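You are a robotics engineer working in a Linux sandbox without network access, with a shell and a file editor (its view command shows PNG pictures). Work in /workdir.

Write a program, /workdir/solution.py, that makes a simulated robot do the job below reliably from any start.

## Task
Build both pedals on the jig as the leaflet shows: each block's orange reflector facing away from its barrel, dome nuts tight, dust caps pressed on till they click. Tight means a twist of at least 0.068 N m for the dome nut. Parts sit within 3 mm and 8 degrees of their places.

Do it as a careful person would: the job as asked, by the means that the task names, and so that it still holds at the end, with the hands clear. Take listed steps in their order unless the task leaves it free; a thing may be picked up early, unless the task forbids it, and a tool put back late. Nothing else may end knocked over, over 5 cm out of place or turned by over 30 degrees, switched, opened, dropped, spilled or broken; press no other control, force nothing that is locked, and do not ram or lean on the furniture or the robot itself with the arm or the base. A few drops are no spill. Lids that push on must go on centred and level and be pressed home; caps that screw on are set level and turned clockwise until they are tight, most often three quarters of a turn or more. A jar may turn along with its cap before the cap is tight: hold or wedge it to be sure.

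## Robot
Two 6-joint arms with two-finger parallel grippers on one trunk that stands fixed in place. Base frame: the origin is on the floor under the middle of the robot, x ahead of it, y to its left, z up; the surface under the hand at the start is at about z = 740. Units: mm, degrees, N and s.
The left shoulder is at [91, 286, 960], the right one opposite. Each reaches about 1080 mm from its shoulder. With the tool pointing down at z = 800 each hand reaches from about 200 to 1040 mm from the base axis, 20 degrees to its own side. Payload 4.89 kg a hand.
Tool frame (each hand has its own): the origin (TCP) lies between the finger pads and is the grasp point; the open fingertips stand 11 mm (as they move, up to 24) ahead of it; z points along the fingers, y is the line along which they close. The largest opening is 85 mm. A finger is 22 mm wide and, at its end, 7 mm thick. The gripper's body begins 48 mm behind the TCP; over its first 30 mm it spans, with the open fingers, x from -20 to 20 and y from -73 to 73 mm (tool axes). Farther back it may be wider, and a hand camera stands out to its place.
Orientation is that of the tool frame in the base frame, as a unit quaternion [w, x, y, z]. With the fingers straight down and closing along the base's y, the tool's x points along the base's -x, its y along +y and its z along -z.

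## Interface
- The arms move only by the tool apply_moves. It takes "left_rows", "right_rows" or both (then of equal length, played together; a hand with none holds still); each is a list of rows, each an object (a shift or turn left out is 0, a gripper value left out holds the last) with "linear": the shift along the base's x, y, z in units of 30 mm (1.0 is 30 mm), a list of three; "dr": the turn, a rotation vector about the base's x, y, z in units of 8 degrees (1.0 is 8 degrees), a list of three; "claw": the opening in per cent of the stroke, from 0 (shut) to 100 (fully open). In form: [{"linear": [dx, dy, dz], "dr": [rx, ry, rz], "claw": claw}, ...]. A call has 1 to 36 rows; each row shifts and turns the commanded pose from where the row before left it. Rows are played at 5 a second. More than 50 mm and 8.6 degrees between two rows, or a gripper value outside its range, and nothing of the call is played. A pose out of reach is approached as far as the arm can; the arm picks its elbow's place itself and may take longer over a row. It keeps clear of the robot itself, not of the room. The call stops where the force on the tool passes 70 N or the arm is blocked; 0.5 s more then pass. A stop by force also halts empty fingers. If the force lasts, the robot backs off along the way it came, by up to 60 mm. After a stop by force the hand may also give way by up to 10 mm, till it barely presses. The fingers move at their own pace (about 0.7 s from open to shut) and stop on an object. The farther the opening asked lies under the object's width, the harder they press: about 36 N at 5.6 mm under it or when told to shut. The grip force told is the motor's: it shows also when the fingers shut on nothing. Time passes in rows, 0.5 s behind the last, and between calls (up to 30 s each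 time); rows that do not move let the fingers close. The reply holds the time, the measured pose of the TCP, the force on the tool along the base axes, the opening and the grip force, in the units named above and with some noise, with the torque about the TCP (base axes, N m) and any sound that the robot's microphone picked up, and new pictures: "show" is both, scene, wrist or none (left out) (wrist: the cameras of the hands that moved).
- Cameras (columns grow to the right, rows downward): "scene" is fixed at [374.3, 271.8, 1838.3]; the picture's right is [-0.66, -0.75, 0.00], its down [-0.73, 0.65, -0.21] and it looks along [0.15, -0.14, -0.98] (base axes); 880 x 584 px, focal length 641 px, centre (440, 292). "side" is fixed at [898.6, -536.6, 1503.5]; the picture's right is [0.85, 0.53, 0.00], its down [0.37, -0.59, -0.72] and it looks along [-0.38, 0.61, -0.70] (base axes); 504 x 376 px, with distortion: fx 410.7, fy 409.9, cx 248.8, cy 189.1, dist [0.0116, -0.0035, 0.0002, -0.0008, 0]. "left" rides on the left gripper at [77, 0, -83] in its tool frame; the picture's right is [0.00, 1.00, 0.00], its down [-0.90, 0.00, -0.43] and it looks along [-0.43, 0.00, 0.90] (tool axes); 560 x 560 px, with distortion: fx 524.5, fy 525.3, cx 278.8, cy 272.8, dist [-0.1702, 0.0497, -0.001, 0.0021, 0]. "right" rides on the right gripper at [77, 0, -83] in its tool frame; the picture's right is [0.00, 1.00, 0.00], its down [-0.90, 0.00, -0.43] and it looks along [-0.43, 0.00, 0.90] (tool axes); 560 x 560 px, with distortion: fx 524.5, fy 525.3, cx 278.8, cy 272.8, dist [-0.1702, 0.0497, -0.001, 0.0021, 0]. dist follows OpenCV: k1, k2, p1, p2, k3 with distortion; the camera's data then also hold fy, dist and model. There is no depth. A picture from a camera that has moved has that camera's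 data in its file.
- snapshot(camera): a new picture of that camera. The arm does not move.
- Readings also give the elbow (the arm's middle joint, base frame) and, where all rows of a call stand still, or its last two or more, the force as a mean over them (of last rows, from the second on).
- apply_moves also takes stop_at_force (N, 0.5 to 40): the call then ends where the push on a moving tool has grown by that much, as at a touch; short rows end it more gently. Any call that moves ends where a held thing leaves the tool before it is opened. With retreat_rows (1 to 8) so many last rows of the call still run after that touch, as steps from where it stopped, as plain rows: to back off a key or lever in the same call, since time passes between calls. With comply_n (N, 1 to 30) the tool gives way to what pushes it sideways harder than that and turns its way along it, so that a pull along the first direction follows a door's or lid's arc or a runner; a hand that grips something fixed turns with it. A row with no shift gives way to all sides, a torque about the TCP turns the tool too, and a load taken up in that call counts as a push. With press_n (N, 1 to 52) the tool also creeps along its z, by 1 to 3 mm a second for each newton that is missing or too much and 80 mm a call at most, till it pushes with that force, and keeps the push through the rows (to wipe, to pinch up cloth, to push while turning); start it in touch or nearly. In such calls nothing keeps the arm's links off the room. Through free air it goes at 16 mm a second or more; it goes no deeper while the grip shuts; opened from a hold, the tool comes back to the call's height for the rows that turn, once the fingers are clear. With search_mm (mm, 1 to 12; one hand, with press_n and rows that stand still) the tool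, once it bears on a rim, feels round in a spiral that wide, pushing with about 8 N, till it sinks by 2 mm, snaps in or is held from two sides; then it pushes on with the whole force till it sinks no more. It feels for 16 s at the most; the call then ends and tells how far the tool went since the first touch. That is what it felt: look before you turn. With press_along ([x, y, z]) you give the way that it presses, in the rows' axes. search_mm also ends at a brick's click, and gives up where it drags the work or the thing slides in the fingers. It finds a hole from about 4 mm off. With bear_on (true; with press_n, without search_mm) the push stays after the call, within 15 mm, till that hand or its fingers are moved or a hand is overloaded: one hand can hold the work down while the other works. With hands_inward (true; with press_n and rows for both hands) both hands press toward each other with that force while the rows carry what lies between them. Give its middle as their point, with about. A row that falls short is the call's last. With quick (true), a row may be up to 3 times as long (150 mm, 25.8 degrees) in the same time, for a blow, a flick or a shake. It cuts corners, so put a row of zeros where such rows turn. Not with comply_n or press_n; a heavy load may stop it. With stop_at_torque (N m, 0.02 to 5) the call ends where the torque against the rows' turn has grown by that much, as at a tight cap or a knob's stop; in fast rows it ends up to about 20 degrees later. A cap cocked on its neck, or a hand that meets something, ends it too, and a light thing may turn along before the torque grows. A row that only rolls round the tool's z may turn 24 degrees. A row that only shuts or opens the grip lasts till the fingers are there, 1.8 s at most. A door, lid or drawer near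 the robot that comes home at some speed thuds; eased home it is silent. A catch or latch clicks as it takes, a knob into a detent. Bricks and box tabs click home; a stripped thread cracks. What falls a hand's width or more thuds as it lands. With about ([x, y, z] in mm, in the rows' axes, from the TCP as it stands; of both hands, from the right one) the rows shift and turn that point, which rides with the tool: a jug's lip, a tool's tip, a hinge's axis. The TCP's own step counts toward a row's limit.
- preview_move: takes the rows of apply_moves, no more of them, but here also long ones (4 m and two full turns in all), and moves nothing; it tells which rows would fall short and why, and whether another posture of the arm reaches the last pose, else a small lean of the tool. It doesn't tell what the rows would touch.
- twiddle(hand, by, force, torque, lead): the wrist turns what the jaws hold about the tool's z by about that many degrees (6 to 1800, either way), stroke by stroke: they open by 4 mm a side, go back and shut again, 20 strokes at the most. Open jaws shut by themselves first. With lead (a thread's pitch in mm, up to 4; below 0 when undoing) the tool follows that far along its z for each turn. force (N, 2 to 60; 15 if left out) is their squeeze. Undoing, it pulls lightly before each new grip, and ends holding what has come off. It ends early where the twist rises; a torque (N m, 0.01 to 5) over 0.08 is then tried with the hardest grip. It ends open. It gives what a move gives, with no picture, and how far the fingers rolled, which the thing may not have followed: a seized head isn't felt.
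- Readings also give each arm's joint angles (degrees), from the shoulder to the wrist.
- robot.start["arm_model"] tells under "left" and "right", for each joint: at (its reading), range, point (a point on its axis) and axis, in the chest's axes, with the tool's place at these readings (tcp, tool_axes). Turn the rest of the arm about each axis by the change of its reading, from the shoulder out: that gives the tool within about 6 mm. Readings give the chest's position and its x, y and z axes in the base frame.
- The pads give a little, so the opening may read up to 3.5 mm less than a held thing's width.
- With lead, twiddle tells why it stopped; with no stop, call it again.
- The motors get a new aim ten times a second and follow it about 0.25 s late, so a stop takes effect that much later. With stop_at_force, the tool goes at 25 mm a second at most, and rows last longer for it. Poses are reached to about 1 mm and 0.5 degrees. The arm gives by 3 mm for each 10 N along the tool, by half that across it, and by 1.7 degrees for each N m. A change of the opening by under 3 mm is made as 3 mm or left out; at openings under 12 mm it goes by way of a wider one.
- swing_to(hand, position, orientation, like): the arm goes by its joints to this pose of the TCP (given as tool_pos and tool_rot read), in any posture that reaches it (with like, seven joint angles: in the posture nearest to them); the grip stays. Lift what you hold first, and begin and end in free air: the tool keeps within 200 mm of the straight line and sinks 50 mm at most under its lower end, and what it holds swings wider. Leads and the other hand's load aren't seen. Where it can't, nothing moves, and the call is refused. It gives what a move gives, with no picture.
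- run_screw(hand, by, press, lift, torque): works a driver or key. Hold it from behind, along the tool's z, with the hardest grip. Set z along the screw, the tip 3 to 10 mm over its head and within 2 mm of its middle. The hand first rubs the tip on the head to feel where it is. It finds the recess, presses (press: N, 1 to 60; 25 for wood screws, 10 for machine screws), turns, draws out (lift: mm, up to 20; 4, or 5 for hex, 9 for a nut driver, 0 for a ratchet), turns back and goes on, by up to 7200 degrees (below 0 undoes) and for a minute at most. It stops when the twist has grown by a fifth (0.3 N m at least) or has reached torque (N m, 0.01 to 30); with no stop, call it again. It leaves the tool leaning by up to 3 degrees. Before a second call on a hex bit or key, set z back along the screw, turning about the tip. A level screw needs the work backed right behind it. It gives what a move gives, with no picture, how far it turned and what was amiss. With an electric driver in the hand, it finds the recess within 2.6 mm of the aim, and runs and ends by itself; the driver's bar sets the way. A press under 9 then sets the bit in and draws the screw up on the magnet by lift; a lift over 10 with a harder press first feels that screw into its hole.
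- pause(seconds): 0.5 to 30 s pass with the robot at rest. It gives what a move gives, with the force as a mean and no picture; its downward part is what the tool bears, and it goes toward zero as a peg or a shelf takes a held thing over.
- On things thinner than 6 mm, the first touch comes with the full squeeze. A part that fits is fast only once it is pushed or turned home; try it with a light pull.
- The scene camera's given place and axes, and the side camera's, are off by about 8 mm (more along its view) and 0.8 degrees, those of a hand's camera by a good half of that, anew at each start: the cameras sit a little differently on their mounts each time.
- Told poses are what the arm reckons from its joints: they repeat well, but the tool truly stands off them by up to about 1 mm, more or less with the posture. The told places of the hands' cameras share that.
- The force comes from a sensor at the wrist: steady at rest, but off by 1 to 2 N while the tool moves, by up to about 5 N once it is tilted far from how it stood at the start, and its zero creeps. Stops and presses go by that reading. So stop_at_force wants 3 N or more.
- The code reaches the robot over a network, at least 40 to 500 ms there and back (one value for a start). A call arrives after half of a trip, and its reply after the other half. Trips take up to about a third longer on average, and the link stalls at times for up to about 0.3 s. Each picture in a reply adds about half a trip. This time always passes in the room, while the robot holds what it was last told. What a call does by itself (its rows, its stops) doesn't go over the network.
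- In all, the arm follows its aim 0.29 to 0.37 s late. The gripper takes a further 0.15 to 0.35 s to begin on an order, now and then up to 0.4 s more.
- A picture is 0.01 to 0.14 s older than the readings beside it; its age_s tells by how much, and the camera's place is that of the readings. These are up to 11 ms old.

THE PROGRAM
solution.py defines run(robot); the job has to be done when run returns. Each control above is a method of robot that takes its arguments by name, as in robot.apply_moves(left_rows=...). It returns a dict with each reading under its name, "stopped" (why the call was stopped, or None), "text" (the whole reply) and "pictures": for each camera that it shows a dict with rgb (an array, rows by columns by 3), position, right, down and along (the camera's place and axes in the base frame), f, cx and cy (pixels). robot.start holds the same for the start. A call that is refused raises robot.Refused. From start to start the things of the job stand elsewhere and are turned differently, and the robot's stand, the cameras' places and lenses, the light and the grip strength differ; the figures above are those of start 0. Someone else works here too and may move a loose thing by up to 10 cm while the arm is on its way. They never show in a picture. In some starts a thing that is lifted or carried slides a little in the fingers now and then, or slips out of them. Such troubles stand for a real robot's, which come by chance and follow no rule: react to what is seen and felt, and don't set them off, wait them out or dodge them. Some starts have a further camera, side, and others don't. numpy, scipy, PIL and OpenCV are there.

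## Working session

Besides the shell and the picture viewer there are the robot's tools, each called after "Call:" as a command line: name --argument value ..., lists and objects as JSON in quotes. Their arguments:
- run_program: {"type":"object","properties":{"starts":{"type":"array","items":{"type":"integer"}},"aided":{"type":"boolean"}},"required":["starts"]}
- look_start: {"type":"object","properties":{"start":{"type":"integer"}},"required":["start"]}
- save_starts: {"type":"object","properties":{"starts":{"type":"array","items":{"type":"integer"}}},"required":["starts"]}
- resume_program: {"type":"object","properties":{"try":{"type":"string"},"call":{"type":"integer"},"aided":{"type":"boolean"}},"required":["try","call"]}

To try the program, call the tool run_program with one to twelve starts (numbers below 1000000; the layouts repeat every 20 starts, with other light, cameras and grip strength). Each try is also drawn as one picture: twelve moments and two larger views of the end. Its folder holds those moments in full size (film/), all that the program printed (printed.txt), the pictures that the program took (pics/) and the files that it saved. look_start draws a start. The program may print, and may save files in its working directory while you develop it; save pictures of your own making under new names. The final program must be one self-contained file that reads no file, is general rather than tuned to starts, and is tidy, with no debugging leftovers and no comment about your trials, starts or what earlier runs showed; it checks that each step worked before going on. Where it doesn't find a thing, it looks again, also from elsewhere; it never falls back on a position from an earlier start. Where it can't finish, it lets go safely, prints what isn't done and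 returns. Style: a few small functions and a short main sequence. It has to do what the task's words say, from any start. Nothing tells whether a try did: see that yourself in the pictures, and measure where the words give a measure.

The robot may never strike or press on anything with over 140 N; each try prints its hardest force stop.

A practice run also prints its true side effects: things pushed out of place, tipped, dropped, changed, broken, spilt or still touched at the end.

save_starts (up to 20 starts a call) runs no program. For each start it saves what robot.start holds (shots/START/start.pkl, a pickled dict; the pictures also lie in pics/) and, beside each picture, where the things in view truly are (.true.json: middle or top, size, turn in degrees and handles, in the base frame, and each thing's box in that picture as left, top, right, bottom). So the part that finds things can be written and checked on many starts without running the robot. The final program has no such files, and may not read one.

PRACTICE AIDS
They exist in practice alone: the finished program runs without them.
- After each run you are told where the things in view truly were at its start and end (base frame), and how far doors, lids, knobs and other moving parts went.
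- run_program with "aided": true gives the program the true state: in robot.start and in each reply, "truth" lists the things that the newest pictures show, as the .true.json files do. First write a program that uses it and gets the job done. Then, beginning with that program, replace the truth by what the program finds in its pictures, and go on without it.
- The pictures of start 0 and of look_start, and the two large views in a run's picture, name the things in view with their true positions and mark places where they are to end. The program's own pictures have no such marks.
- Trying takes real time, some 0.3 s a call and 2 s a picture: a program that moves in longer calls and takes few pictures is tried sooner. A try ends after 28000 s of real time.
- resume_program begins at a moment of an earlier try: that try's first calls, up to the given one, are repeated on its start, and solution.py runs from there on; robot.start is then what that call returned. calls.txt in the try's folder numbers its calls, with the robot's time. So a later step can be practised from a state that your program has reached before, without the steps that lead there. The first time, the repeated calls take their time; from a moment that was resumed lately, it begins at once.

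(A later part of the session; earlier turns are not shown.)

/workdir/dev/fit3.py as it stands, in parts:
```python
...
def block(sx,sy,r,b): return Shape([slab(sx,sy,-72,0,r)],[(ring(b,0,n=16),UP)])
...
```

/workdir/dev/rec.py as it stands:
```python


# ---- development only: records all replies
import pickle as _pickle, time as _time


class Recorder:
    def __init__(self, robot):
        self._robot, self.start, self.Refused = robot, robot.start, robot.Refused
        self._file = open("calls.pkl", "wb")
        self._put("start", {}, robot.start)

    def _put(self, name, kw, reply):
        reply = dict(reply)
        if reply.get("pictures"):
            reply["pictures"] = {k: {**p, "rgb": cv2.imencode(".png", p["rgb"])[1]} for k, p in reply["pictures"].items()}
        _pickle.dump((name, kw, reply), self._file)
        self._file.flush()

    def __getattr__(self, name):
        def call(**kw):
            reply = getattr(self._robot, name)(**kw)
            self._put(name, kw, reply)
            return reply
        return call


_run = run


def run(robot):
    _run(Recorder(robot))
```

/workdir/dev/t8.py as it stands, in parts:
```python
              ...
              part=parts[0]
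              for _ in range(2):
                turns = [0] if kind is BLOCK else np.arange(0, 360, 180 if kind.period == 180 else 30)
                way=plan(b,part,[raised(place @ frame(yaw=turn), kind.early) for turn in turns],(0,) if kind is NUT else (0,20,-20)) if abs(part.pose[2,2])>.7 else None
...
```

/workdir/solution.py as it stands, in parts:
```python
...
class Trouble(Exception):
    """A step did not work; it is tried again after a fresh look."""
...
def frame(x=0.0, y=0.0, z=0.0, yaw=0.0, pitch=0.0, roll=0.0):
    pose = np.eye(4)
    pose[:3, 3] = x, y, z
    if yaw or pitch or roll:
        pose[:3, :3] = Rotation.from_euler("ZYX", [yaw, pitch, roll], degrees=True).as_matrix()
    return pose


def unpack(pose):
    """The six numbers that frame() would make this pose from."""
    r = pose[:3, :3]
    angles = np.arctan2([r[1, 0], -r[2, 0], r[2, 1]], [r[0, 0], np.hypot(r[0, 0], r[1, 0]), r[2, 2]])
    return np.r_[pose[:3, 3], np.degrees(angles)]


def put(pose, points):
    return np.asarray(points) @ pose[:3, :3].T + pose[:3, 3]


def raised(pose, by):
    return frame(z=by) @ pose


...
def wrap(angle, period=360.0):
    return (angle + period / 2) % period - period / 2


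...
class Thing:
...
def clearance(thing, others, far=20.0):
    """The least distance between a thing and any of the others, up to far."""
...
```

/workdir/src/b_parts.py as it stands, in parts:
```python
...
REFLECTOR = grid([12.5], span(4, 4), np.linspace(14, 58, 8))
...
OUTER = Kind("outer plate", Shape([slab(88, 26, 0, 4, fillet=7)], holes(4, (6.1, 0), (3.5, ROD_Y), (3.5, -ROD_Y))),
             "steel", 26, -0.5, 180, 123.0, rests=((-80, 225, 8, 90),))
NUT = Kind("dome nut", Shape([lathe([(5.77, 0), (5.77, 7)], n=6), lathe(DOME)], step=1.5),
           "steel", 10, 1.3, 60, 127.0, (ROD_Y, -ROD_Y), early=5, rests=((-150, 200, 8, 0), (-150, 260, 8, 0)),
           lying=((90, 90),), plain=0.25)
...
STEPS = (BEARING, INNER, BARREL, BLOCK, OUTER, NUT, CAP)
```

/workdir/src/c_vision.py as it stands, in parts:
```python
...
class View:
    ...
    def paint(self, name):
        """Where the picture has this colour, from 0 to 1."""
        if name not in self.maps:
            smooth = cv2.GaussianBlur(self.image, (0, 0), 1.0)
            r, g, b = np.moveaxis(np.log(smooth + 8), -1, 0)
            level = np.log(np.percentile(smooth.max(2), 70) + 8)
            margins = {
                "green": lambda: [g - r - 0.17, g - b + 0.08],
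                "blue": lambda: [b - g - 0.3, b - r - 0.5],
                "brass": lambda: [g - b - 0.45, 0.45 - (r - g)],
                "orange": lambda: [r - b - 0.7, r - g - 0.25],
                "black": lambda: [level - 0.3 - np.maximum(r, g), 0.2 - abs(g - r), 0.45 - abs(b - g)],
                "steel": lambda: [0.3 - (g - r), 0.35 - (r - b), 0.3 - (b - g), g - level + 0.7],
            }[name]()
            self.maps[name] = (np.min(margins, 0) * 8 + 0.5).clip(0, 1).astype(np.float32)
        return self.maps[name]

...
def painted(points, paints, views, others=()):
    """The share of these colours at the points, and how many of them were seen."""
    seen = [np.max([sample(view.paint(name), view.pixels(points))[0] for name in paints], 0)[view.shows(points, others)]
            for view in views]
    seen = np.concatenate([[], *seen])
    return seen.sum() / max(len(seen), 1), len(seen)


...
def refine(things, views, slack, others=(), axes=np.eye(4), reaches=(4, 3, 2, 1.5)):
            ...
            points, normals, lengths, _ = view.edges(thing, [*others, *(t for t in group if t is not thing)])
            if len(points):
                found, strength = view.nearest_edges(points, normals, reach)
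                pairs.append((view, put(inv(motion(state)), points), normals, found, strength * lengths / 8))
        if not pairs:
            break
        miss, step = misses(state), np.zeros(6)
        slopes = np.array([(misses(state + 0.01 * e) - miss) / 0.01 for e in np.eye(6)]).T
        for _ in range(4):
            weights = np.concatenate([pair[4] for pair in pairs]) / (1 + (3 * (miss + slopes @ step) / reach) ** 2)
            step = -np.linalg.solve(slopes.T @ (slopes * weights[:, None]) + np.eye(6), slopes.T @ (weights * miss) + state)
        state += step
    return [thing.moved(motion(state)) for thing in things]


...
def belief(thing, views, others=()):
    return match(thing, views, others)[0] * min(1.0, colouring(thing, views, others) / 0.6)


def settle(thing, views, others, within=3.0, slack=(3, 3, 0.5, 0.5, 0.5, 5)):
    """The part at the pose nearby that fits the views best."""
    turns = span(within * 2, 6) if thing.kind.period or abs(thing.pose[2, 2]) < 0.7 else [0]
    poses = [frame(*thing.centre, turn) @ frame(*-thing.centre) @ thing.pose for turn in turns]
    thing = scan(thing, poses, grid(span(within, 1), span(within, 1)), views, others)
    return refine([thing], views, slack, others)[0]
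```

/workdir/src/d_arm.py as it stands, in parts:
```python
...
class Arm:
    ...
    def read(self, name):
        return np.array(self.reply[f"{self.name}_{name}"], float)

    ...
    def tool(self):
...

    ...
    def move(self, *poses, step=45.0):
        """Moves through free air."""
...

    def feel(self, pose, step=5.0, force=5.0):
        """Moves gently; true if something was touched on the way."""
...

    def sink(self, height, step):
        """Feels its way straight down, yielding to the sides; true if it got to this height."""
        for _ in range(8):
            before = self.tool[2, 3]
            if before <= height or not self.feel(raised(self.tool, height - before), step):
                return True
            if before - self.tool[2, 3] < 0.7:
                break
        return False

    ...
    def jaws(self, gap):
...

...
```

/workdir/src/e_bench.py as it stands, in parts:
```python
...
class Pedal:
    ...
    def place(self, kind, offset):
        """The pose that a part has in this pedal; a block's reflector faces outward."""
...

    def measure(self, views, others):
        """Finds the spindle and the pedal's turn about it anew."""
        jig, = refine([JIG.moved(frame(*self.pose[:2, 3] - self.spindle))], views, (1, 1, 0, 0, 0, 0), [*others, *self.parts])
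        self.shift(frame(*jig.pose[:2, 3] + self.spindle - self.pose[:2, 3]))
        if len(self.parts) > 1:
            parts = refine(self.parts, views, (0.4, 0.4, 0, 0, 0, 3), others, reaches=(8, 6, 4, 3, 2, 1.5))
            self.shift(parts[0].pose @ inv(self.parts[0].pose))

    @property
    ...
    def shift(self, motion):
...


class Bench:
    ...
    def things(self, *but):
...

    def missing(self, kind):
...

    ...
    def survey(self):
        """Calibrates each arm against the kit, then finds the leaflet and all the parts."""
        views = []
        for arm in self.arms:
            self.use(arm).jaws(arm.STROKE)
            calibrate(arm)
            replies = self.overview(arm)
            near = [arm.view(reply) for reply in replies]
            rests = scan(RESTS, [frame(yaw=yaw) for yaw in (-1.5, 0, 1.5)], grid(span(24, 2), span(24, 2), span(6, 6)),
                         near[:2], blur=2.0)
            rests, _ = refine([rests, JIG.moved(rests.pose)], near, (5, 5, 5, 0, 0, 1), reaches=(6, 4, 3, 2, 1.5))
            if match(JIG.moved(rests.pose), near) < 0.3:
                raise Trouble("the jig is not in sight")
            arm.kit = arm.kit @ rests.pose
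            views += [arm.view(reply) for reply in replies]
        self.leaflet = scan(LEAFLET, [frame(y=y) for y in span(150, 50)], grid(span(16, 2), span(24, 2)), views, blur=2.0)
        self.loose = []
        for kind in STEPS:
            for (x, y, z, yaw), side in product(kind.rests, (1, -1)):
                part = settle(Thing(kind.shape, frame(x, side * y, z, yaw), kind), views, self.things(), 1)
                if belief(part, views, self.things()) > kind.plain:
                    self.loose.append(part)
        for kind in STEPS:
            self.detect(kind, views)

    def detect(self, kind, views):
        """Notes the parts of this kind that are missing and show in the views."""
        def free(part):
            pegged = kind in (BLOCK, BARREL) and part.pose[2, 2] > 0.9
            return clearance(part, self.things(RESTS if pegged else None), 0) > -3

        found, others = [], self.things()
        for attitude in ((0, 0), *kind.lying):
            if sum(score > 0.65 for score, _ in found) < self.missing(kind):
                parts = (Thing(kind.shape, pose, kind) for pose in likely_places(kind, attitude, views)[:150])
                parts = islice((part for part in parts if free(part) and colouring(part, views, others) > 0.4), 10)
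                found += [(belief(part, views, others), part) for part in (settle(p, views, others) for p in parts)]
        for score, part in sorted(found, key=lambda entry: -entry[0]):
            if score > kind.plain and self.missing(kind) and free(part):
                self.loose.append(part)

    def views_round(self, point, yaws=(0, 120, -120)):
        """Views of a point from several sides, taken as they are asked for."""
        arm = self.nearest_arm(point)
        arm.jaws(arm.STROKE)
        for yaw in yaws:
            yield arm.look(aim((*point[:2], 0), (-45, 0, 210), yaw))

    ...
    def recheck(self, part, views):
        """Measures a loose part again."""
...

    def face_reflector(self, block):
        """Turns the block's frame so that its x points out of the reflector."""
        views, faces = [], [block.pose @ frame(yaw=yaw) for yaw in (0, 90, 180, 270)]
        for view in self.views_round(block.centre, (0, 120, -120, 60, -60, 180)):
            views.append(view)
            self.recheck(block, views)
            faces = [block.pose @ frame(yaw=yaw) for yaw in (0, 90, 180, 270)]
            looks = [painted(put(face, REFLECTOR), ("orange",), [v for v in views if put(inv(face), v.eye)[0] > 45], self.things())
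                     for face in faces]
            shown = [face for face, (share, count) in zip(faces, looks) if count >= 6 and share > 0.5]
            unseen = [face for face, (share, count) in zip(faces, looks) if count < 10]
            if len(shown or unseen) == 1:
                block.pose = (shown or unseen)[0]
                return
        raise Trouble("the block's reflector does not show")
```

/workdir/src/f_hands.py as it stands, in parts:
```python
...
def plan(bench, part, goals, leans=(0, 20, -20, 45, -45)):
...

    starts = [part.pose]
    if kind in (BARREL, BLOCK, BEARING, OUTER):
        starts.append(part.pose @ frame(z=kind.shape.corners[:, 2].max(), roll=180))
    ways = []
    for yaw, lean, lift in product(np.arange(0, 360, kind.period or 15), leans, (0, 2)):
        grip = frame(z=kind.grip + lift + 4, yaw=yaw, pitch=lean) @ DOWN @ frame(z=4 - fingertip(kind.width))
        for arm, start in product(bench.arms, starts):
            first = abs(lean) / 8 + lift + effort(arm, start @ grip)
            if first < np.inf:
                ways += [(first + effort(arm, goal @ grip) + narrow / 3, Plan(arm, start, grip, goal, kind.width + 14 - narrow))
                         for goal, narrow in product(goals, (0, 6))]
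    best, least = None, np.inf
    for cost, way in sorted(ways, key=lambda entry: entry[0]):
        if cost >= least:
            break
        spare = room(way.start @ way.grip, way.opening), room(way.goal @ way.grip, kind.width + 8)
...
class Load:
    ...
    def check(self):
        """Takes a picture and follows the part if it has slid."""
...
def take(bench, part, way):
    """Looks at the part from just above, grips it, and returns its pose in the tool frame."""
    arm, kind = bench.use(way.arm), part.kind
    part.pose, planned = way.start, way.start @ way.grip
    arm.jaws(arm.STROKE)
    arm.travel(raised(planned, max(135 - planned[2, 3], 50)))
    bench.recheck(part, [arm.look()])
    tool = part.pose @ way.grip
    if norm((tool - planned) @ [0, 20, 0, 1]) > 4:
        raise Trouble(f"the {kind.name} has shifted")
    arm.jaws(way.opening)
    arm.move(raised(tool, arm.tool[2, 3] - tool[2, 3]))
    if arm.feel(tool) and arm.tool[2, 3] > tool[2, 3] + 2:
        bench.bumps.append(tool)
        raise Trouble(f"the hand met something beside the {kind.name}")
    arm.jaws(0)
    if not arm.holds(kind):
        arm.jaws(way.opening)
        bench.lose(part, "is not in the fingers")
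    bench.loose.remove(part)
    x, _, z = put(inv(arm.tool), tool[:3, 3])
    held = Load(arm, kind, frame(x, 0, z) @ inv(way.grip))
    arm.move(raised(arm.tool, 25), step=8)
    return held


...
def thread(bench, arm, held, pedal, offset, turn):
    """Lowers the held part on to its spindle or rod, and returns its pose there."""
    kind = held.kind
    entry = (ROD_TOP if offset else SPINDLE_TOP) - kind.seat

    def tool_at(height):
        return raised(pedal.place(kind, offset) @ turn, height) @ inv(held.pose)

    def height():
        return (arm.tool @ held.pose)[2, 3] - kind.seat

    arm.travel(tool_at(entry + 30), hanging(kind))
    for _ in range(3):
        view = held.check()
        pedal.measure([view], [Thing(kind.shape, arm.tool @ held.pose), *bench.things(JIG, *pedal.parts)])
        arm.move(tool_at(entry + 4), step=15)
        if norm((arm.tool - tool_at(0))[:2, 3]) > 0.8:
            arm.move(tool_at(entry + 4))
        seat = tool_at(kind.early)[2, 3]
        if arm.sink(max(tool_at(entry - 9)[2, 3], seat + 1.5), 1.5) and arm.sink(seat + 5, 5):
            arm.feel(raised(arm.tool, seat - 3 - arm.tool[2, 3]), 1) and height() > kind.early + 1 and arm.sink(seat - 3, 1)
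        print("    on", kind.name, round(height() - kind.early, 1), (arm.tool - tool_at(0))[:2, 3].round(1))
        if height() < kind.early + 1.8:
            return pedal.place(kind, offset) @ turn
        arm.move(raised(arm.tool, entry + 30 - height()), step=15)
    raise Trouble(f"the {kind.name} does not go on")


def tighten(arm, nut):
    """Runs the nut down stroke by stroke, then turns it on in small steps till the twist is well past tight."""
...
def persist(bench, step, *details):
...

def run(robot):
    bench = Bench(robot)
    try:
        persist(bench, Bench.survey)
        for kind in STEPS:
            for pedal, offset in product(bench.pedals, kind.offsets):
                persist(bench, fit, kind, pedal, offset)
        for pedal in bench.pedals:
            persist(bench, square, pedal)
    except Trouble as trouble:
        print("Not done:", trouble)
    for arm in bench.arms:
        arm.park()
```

View /workdir/dev/a.png

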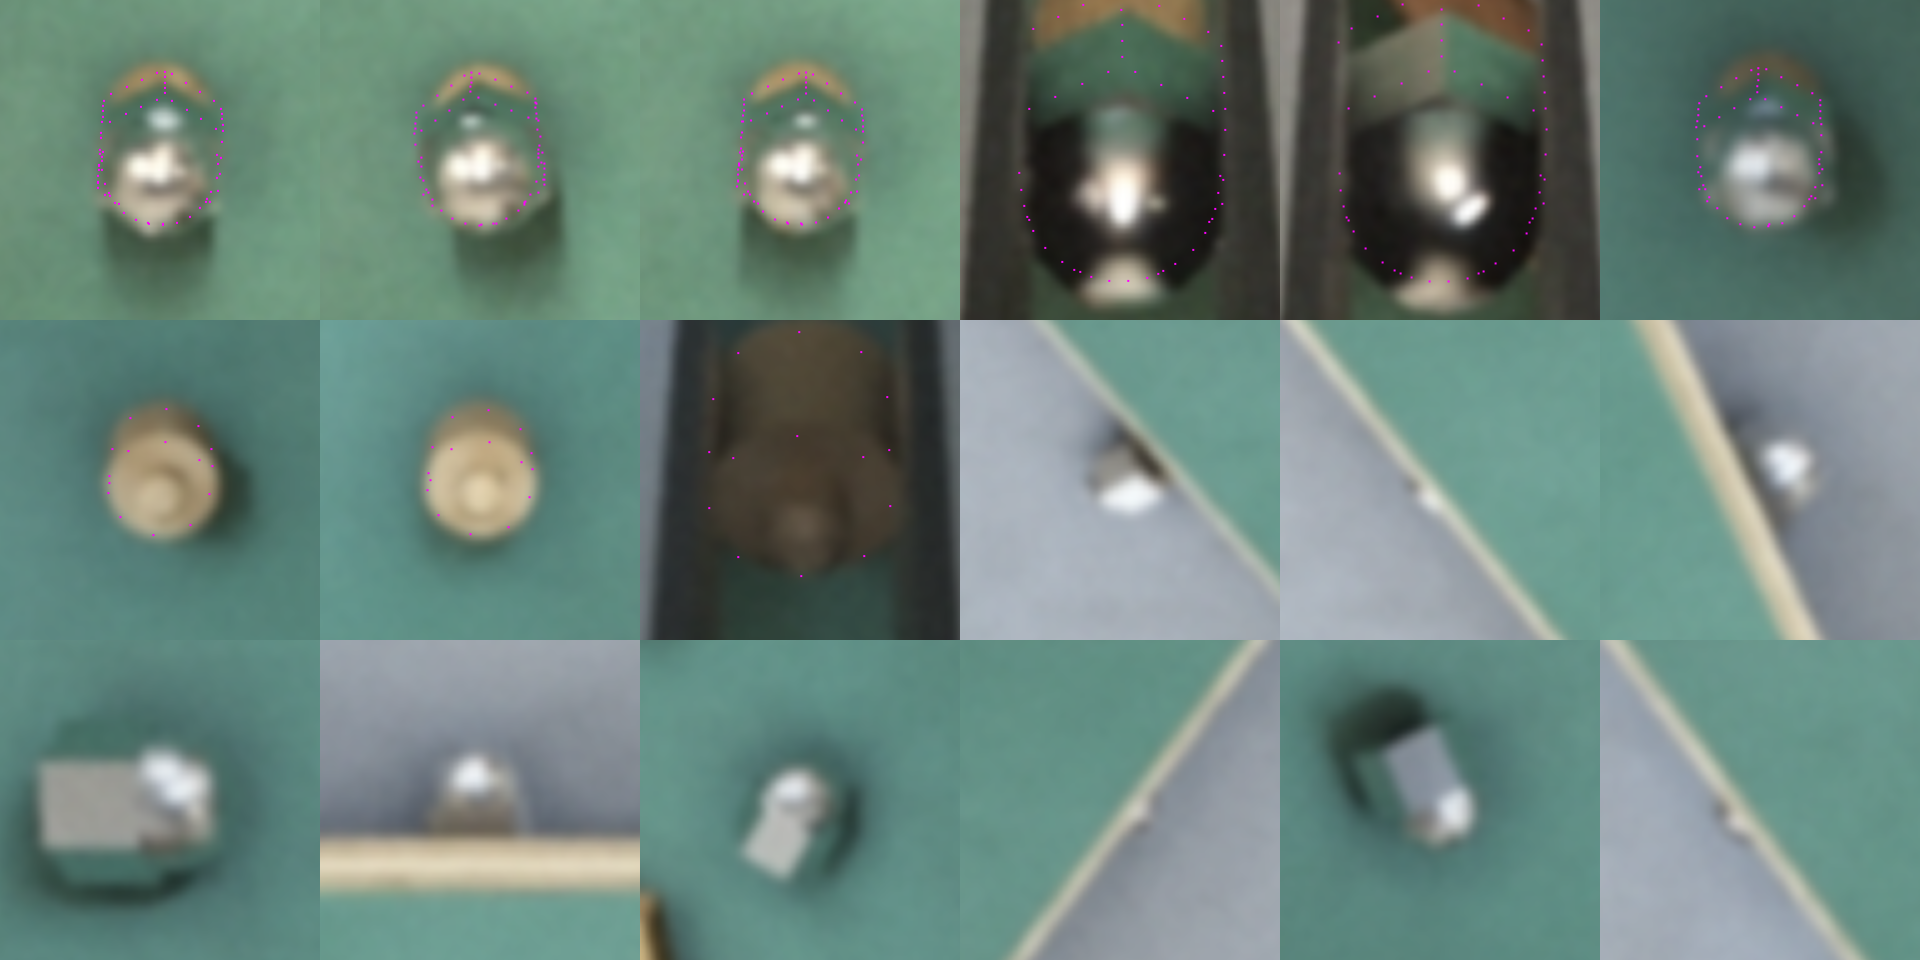

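```bash
cd /workdir && python3 - <<'E'
def sub(p,*pairs):
    s=open(p).read()
    for a,b in zip(pairs[::2],pairs[1::2]):
        assert a in s,(p,a); s=s.replace(a,b)
    open(p,'w').write(s)
sub('src/c_vision.py','[r - b - 0.7, r - g - 0.25]','[r - b - 0.38, r - g - 0.12]')
sub('src/b_parts.py','"steel", 26, -0.5, 180','"steel", 26, -1.5, 180')
sub('src/d_arm.py','def sink(self, height, step):','def sink(self, height, step, force=5.0):','height - before), step):','height - before), step, force):')
s=open('src/e_bench.py').read()
a=s.index('    def face_reflector')
s=s[:a]+'''    def face_reflector(self, block):
        """Turns the block's frame so that its x points out of the reflector."""
        corner = wrap(unpack(block.pose)[3] + 45, 90)
        for view in self.views_round(block.centre, wrap(corner + np.array([0, 180, 90, -90]))):
            self.recheck(block, [view])
            for face in (block.pose @ frame(yaw=yaw) for yaw in (0, 90, 180, 270)):
                share, count = painted(put(face, REFLECTOR), ("orange",), [view], self.things(block))
                if put(inv(face), view.eye)[0] > 55 and count >= 6 and share > 0.6:
                    block.pose = face
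                    return
        raise Trouble("the block's reflector does not show")
'''
open('src/e_bench.py','w').write(s)
sub('src/e_bench.py','(-45, 0, 210), yaw','(-70, 0, 195), yaw',
'''(0.4, 0.4, 0, 0, 0, 3), others, reaches=(8, 6, 4, 3, 2, 1.5))
            self.shift(parts[0].pose @ inv(self.parts[0].pose))''','''(0.4, 0.4, 0, 0, 0, 3), others, reaches=(8, 6, 4, 3, 2, 1.5))
            turn = unpack(parts[0].pose @ inv(self.parts[0].pose))[3]
            self.shift(self.pose @ frame(yaw=turn) @ inv(self.pose))''',
'''            for (x, y, z, yaw), side in product(kind.rests, (1, -1)):
                part = settle(Thing(kind.shape, frame(x, side * y, z, yaw), kind), views, self.things(), 1)
                if belief(part, views, self.things()) > kind.plain:
                    self.loose.append(part)
''','''            self.detect_resting(kind, views)
''','''    def detect(self''','''    def detect_resting(self, kind, views):
        for (x, y, z, yaw), side in product(kind.rests, (1, -1)):
            part = settle(Thing(kind.shape, frame(x, side * y, z, yaw), kind), views, self.things(), 1 if kind is NUT else 3)
            if self.missing(kind) and belief(part, views, self.things()) > kind.plain and clearance(part, self.loose, 0) > -3:
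                self.loose.append(part)

    def detect(self''','''        found, others = [], self.things()
''','''        self.detect_resting(kind, views)
        found, others = [], self.things()
''')
s=open('src/f_hands.py').read()
a=s.index('        arm.move(tool_at(entry + 4), step=15)'); b=s.index('    raise Trouble(f"the {kind.name} does not go on")')
s=s[:a]+'''        seat = tool_at(kind.early)[2, 3]
        for hop in ((0, 0), (1.3, 0), (-1.3, 0), (0, 1.3), (0, -1.3), (2.8, 0), (-2.8, 0)):
            arm.move(tool_at(entry + 4) @ frame(*hop), step=15)
            if arm.sink(max(tool_at(entry - 9)[2, 3], seat + 1.5), 1.5, 8) and arm.sink(seat + 5, 5, 8):
                arm.feel(raised(arm.tool, seat - 3 - arm.tool[2, 3]), 1) and height() > kind.early + 1 and arm.sink(seat - 3, 1)
            print("    on", kind.name, hop, round(height() - kind.early, 1), (arm.tool - tool_at(0))[:2, 3].round(1))
            if height() < kind.early + (1.8 if kind is NUT else 4):
                return pedal.place(kind, offset) @ turn
            arm.move(raised(arm.tool, entry + 4 - height()), step=15)
        arm.move(tool_at(entry + 30), step=15)
'''+s[b:]
open('src/f_hands.py','w').write(s)
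sub('src/f_hands.py','abs(lean) / 8 + lift +','abs(lean) / 8 + 4 * lift +',
'    arm.move(raised(arm.tool, 25), step=8)\n','''    if arm.feel(raised(arm.tool, 20), 4, 10):
        arm.jaws(way.opening)
        bench.lost_at = part.centre
        raise Trouble(f"the {kind.name} does not come up")
''','    for _ in range(3):\n        view = held.check()','    for _ in range(2):\n        view = held.check()','range(8):\n        try','range(4):\n        try')
sub('dev/rec.py','        reply = dict(reply)\n','        reply = dict(reply, wall=_time.time(), cpu=_time.process_time())\n')
E
cat src/*.py dev/rec.py > solution.py; sed -i 's/^        for kind in STEPS:\n            for pedal/XX/' solution.py; python3 - <<'E'
s=open('/workdir/solution.py').read()
a='''        for kind in STEPS:
            for pedal, offset'''
assert a in s
s=s.replace(a,a.replace('STEPS','STEPS[:5]')).replace('''            persist(bench, square, pedal)''','            pass')
s=s.replace('def run(robot):\n    _run(Recorder(robot))','''def run(robot):
    import sys
    out, sys.stdout = sys.stdout, open("log.txt", "w", buffering=1)
    try:
        _run(Recorder(robot))
    finally:
        sys.stdout = out
        print("".join(line[:110].rstrip() + "\\n" for line in open("log.txt") if not line.startswith(" "))[-700:])''')
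open('/workdir/solution.py','w').write(s)
r=open('/workdir/dev/rec.py').read()
open('/workdir/dev/rec.py','w').write(r[:r.index('def run(robot):')]+s[s.rindex('def run(robot):'):])
E
python3 -c "import solution"
```

```text
(no output)
```

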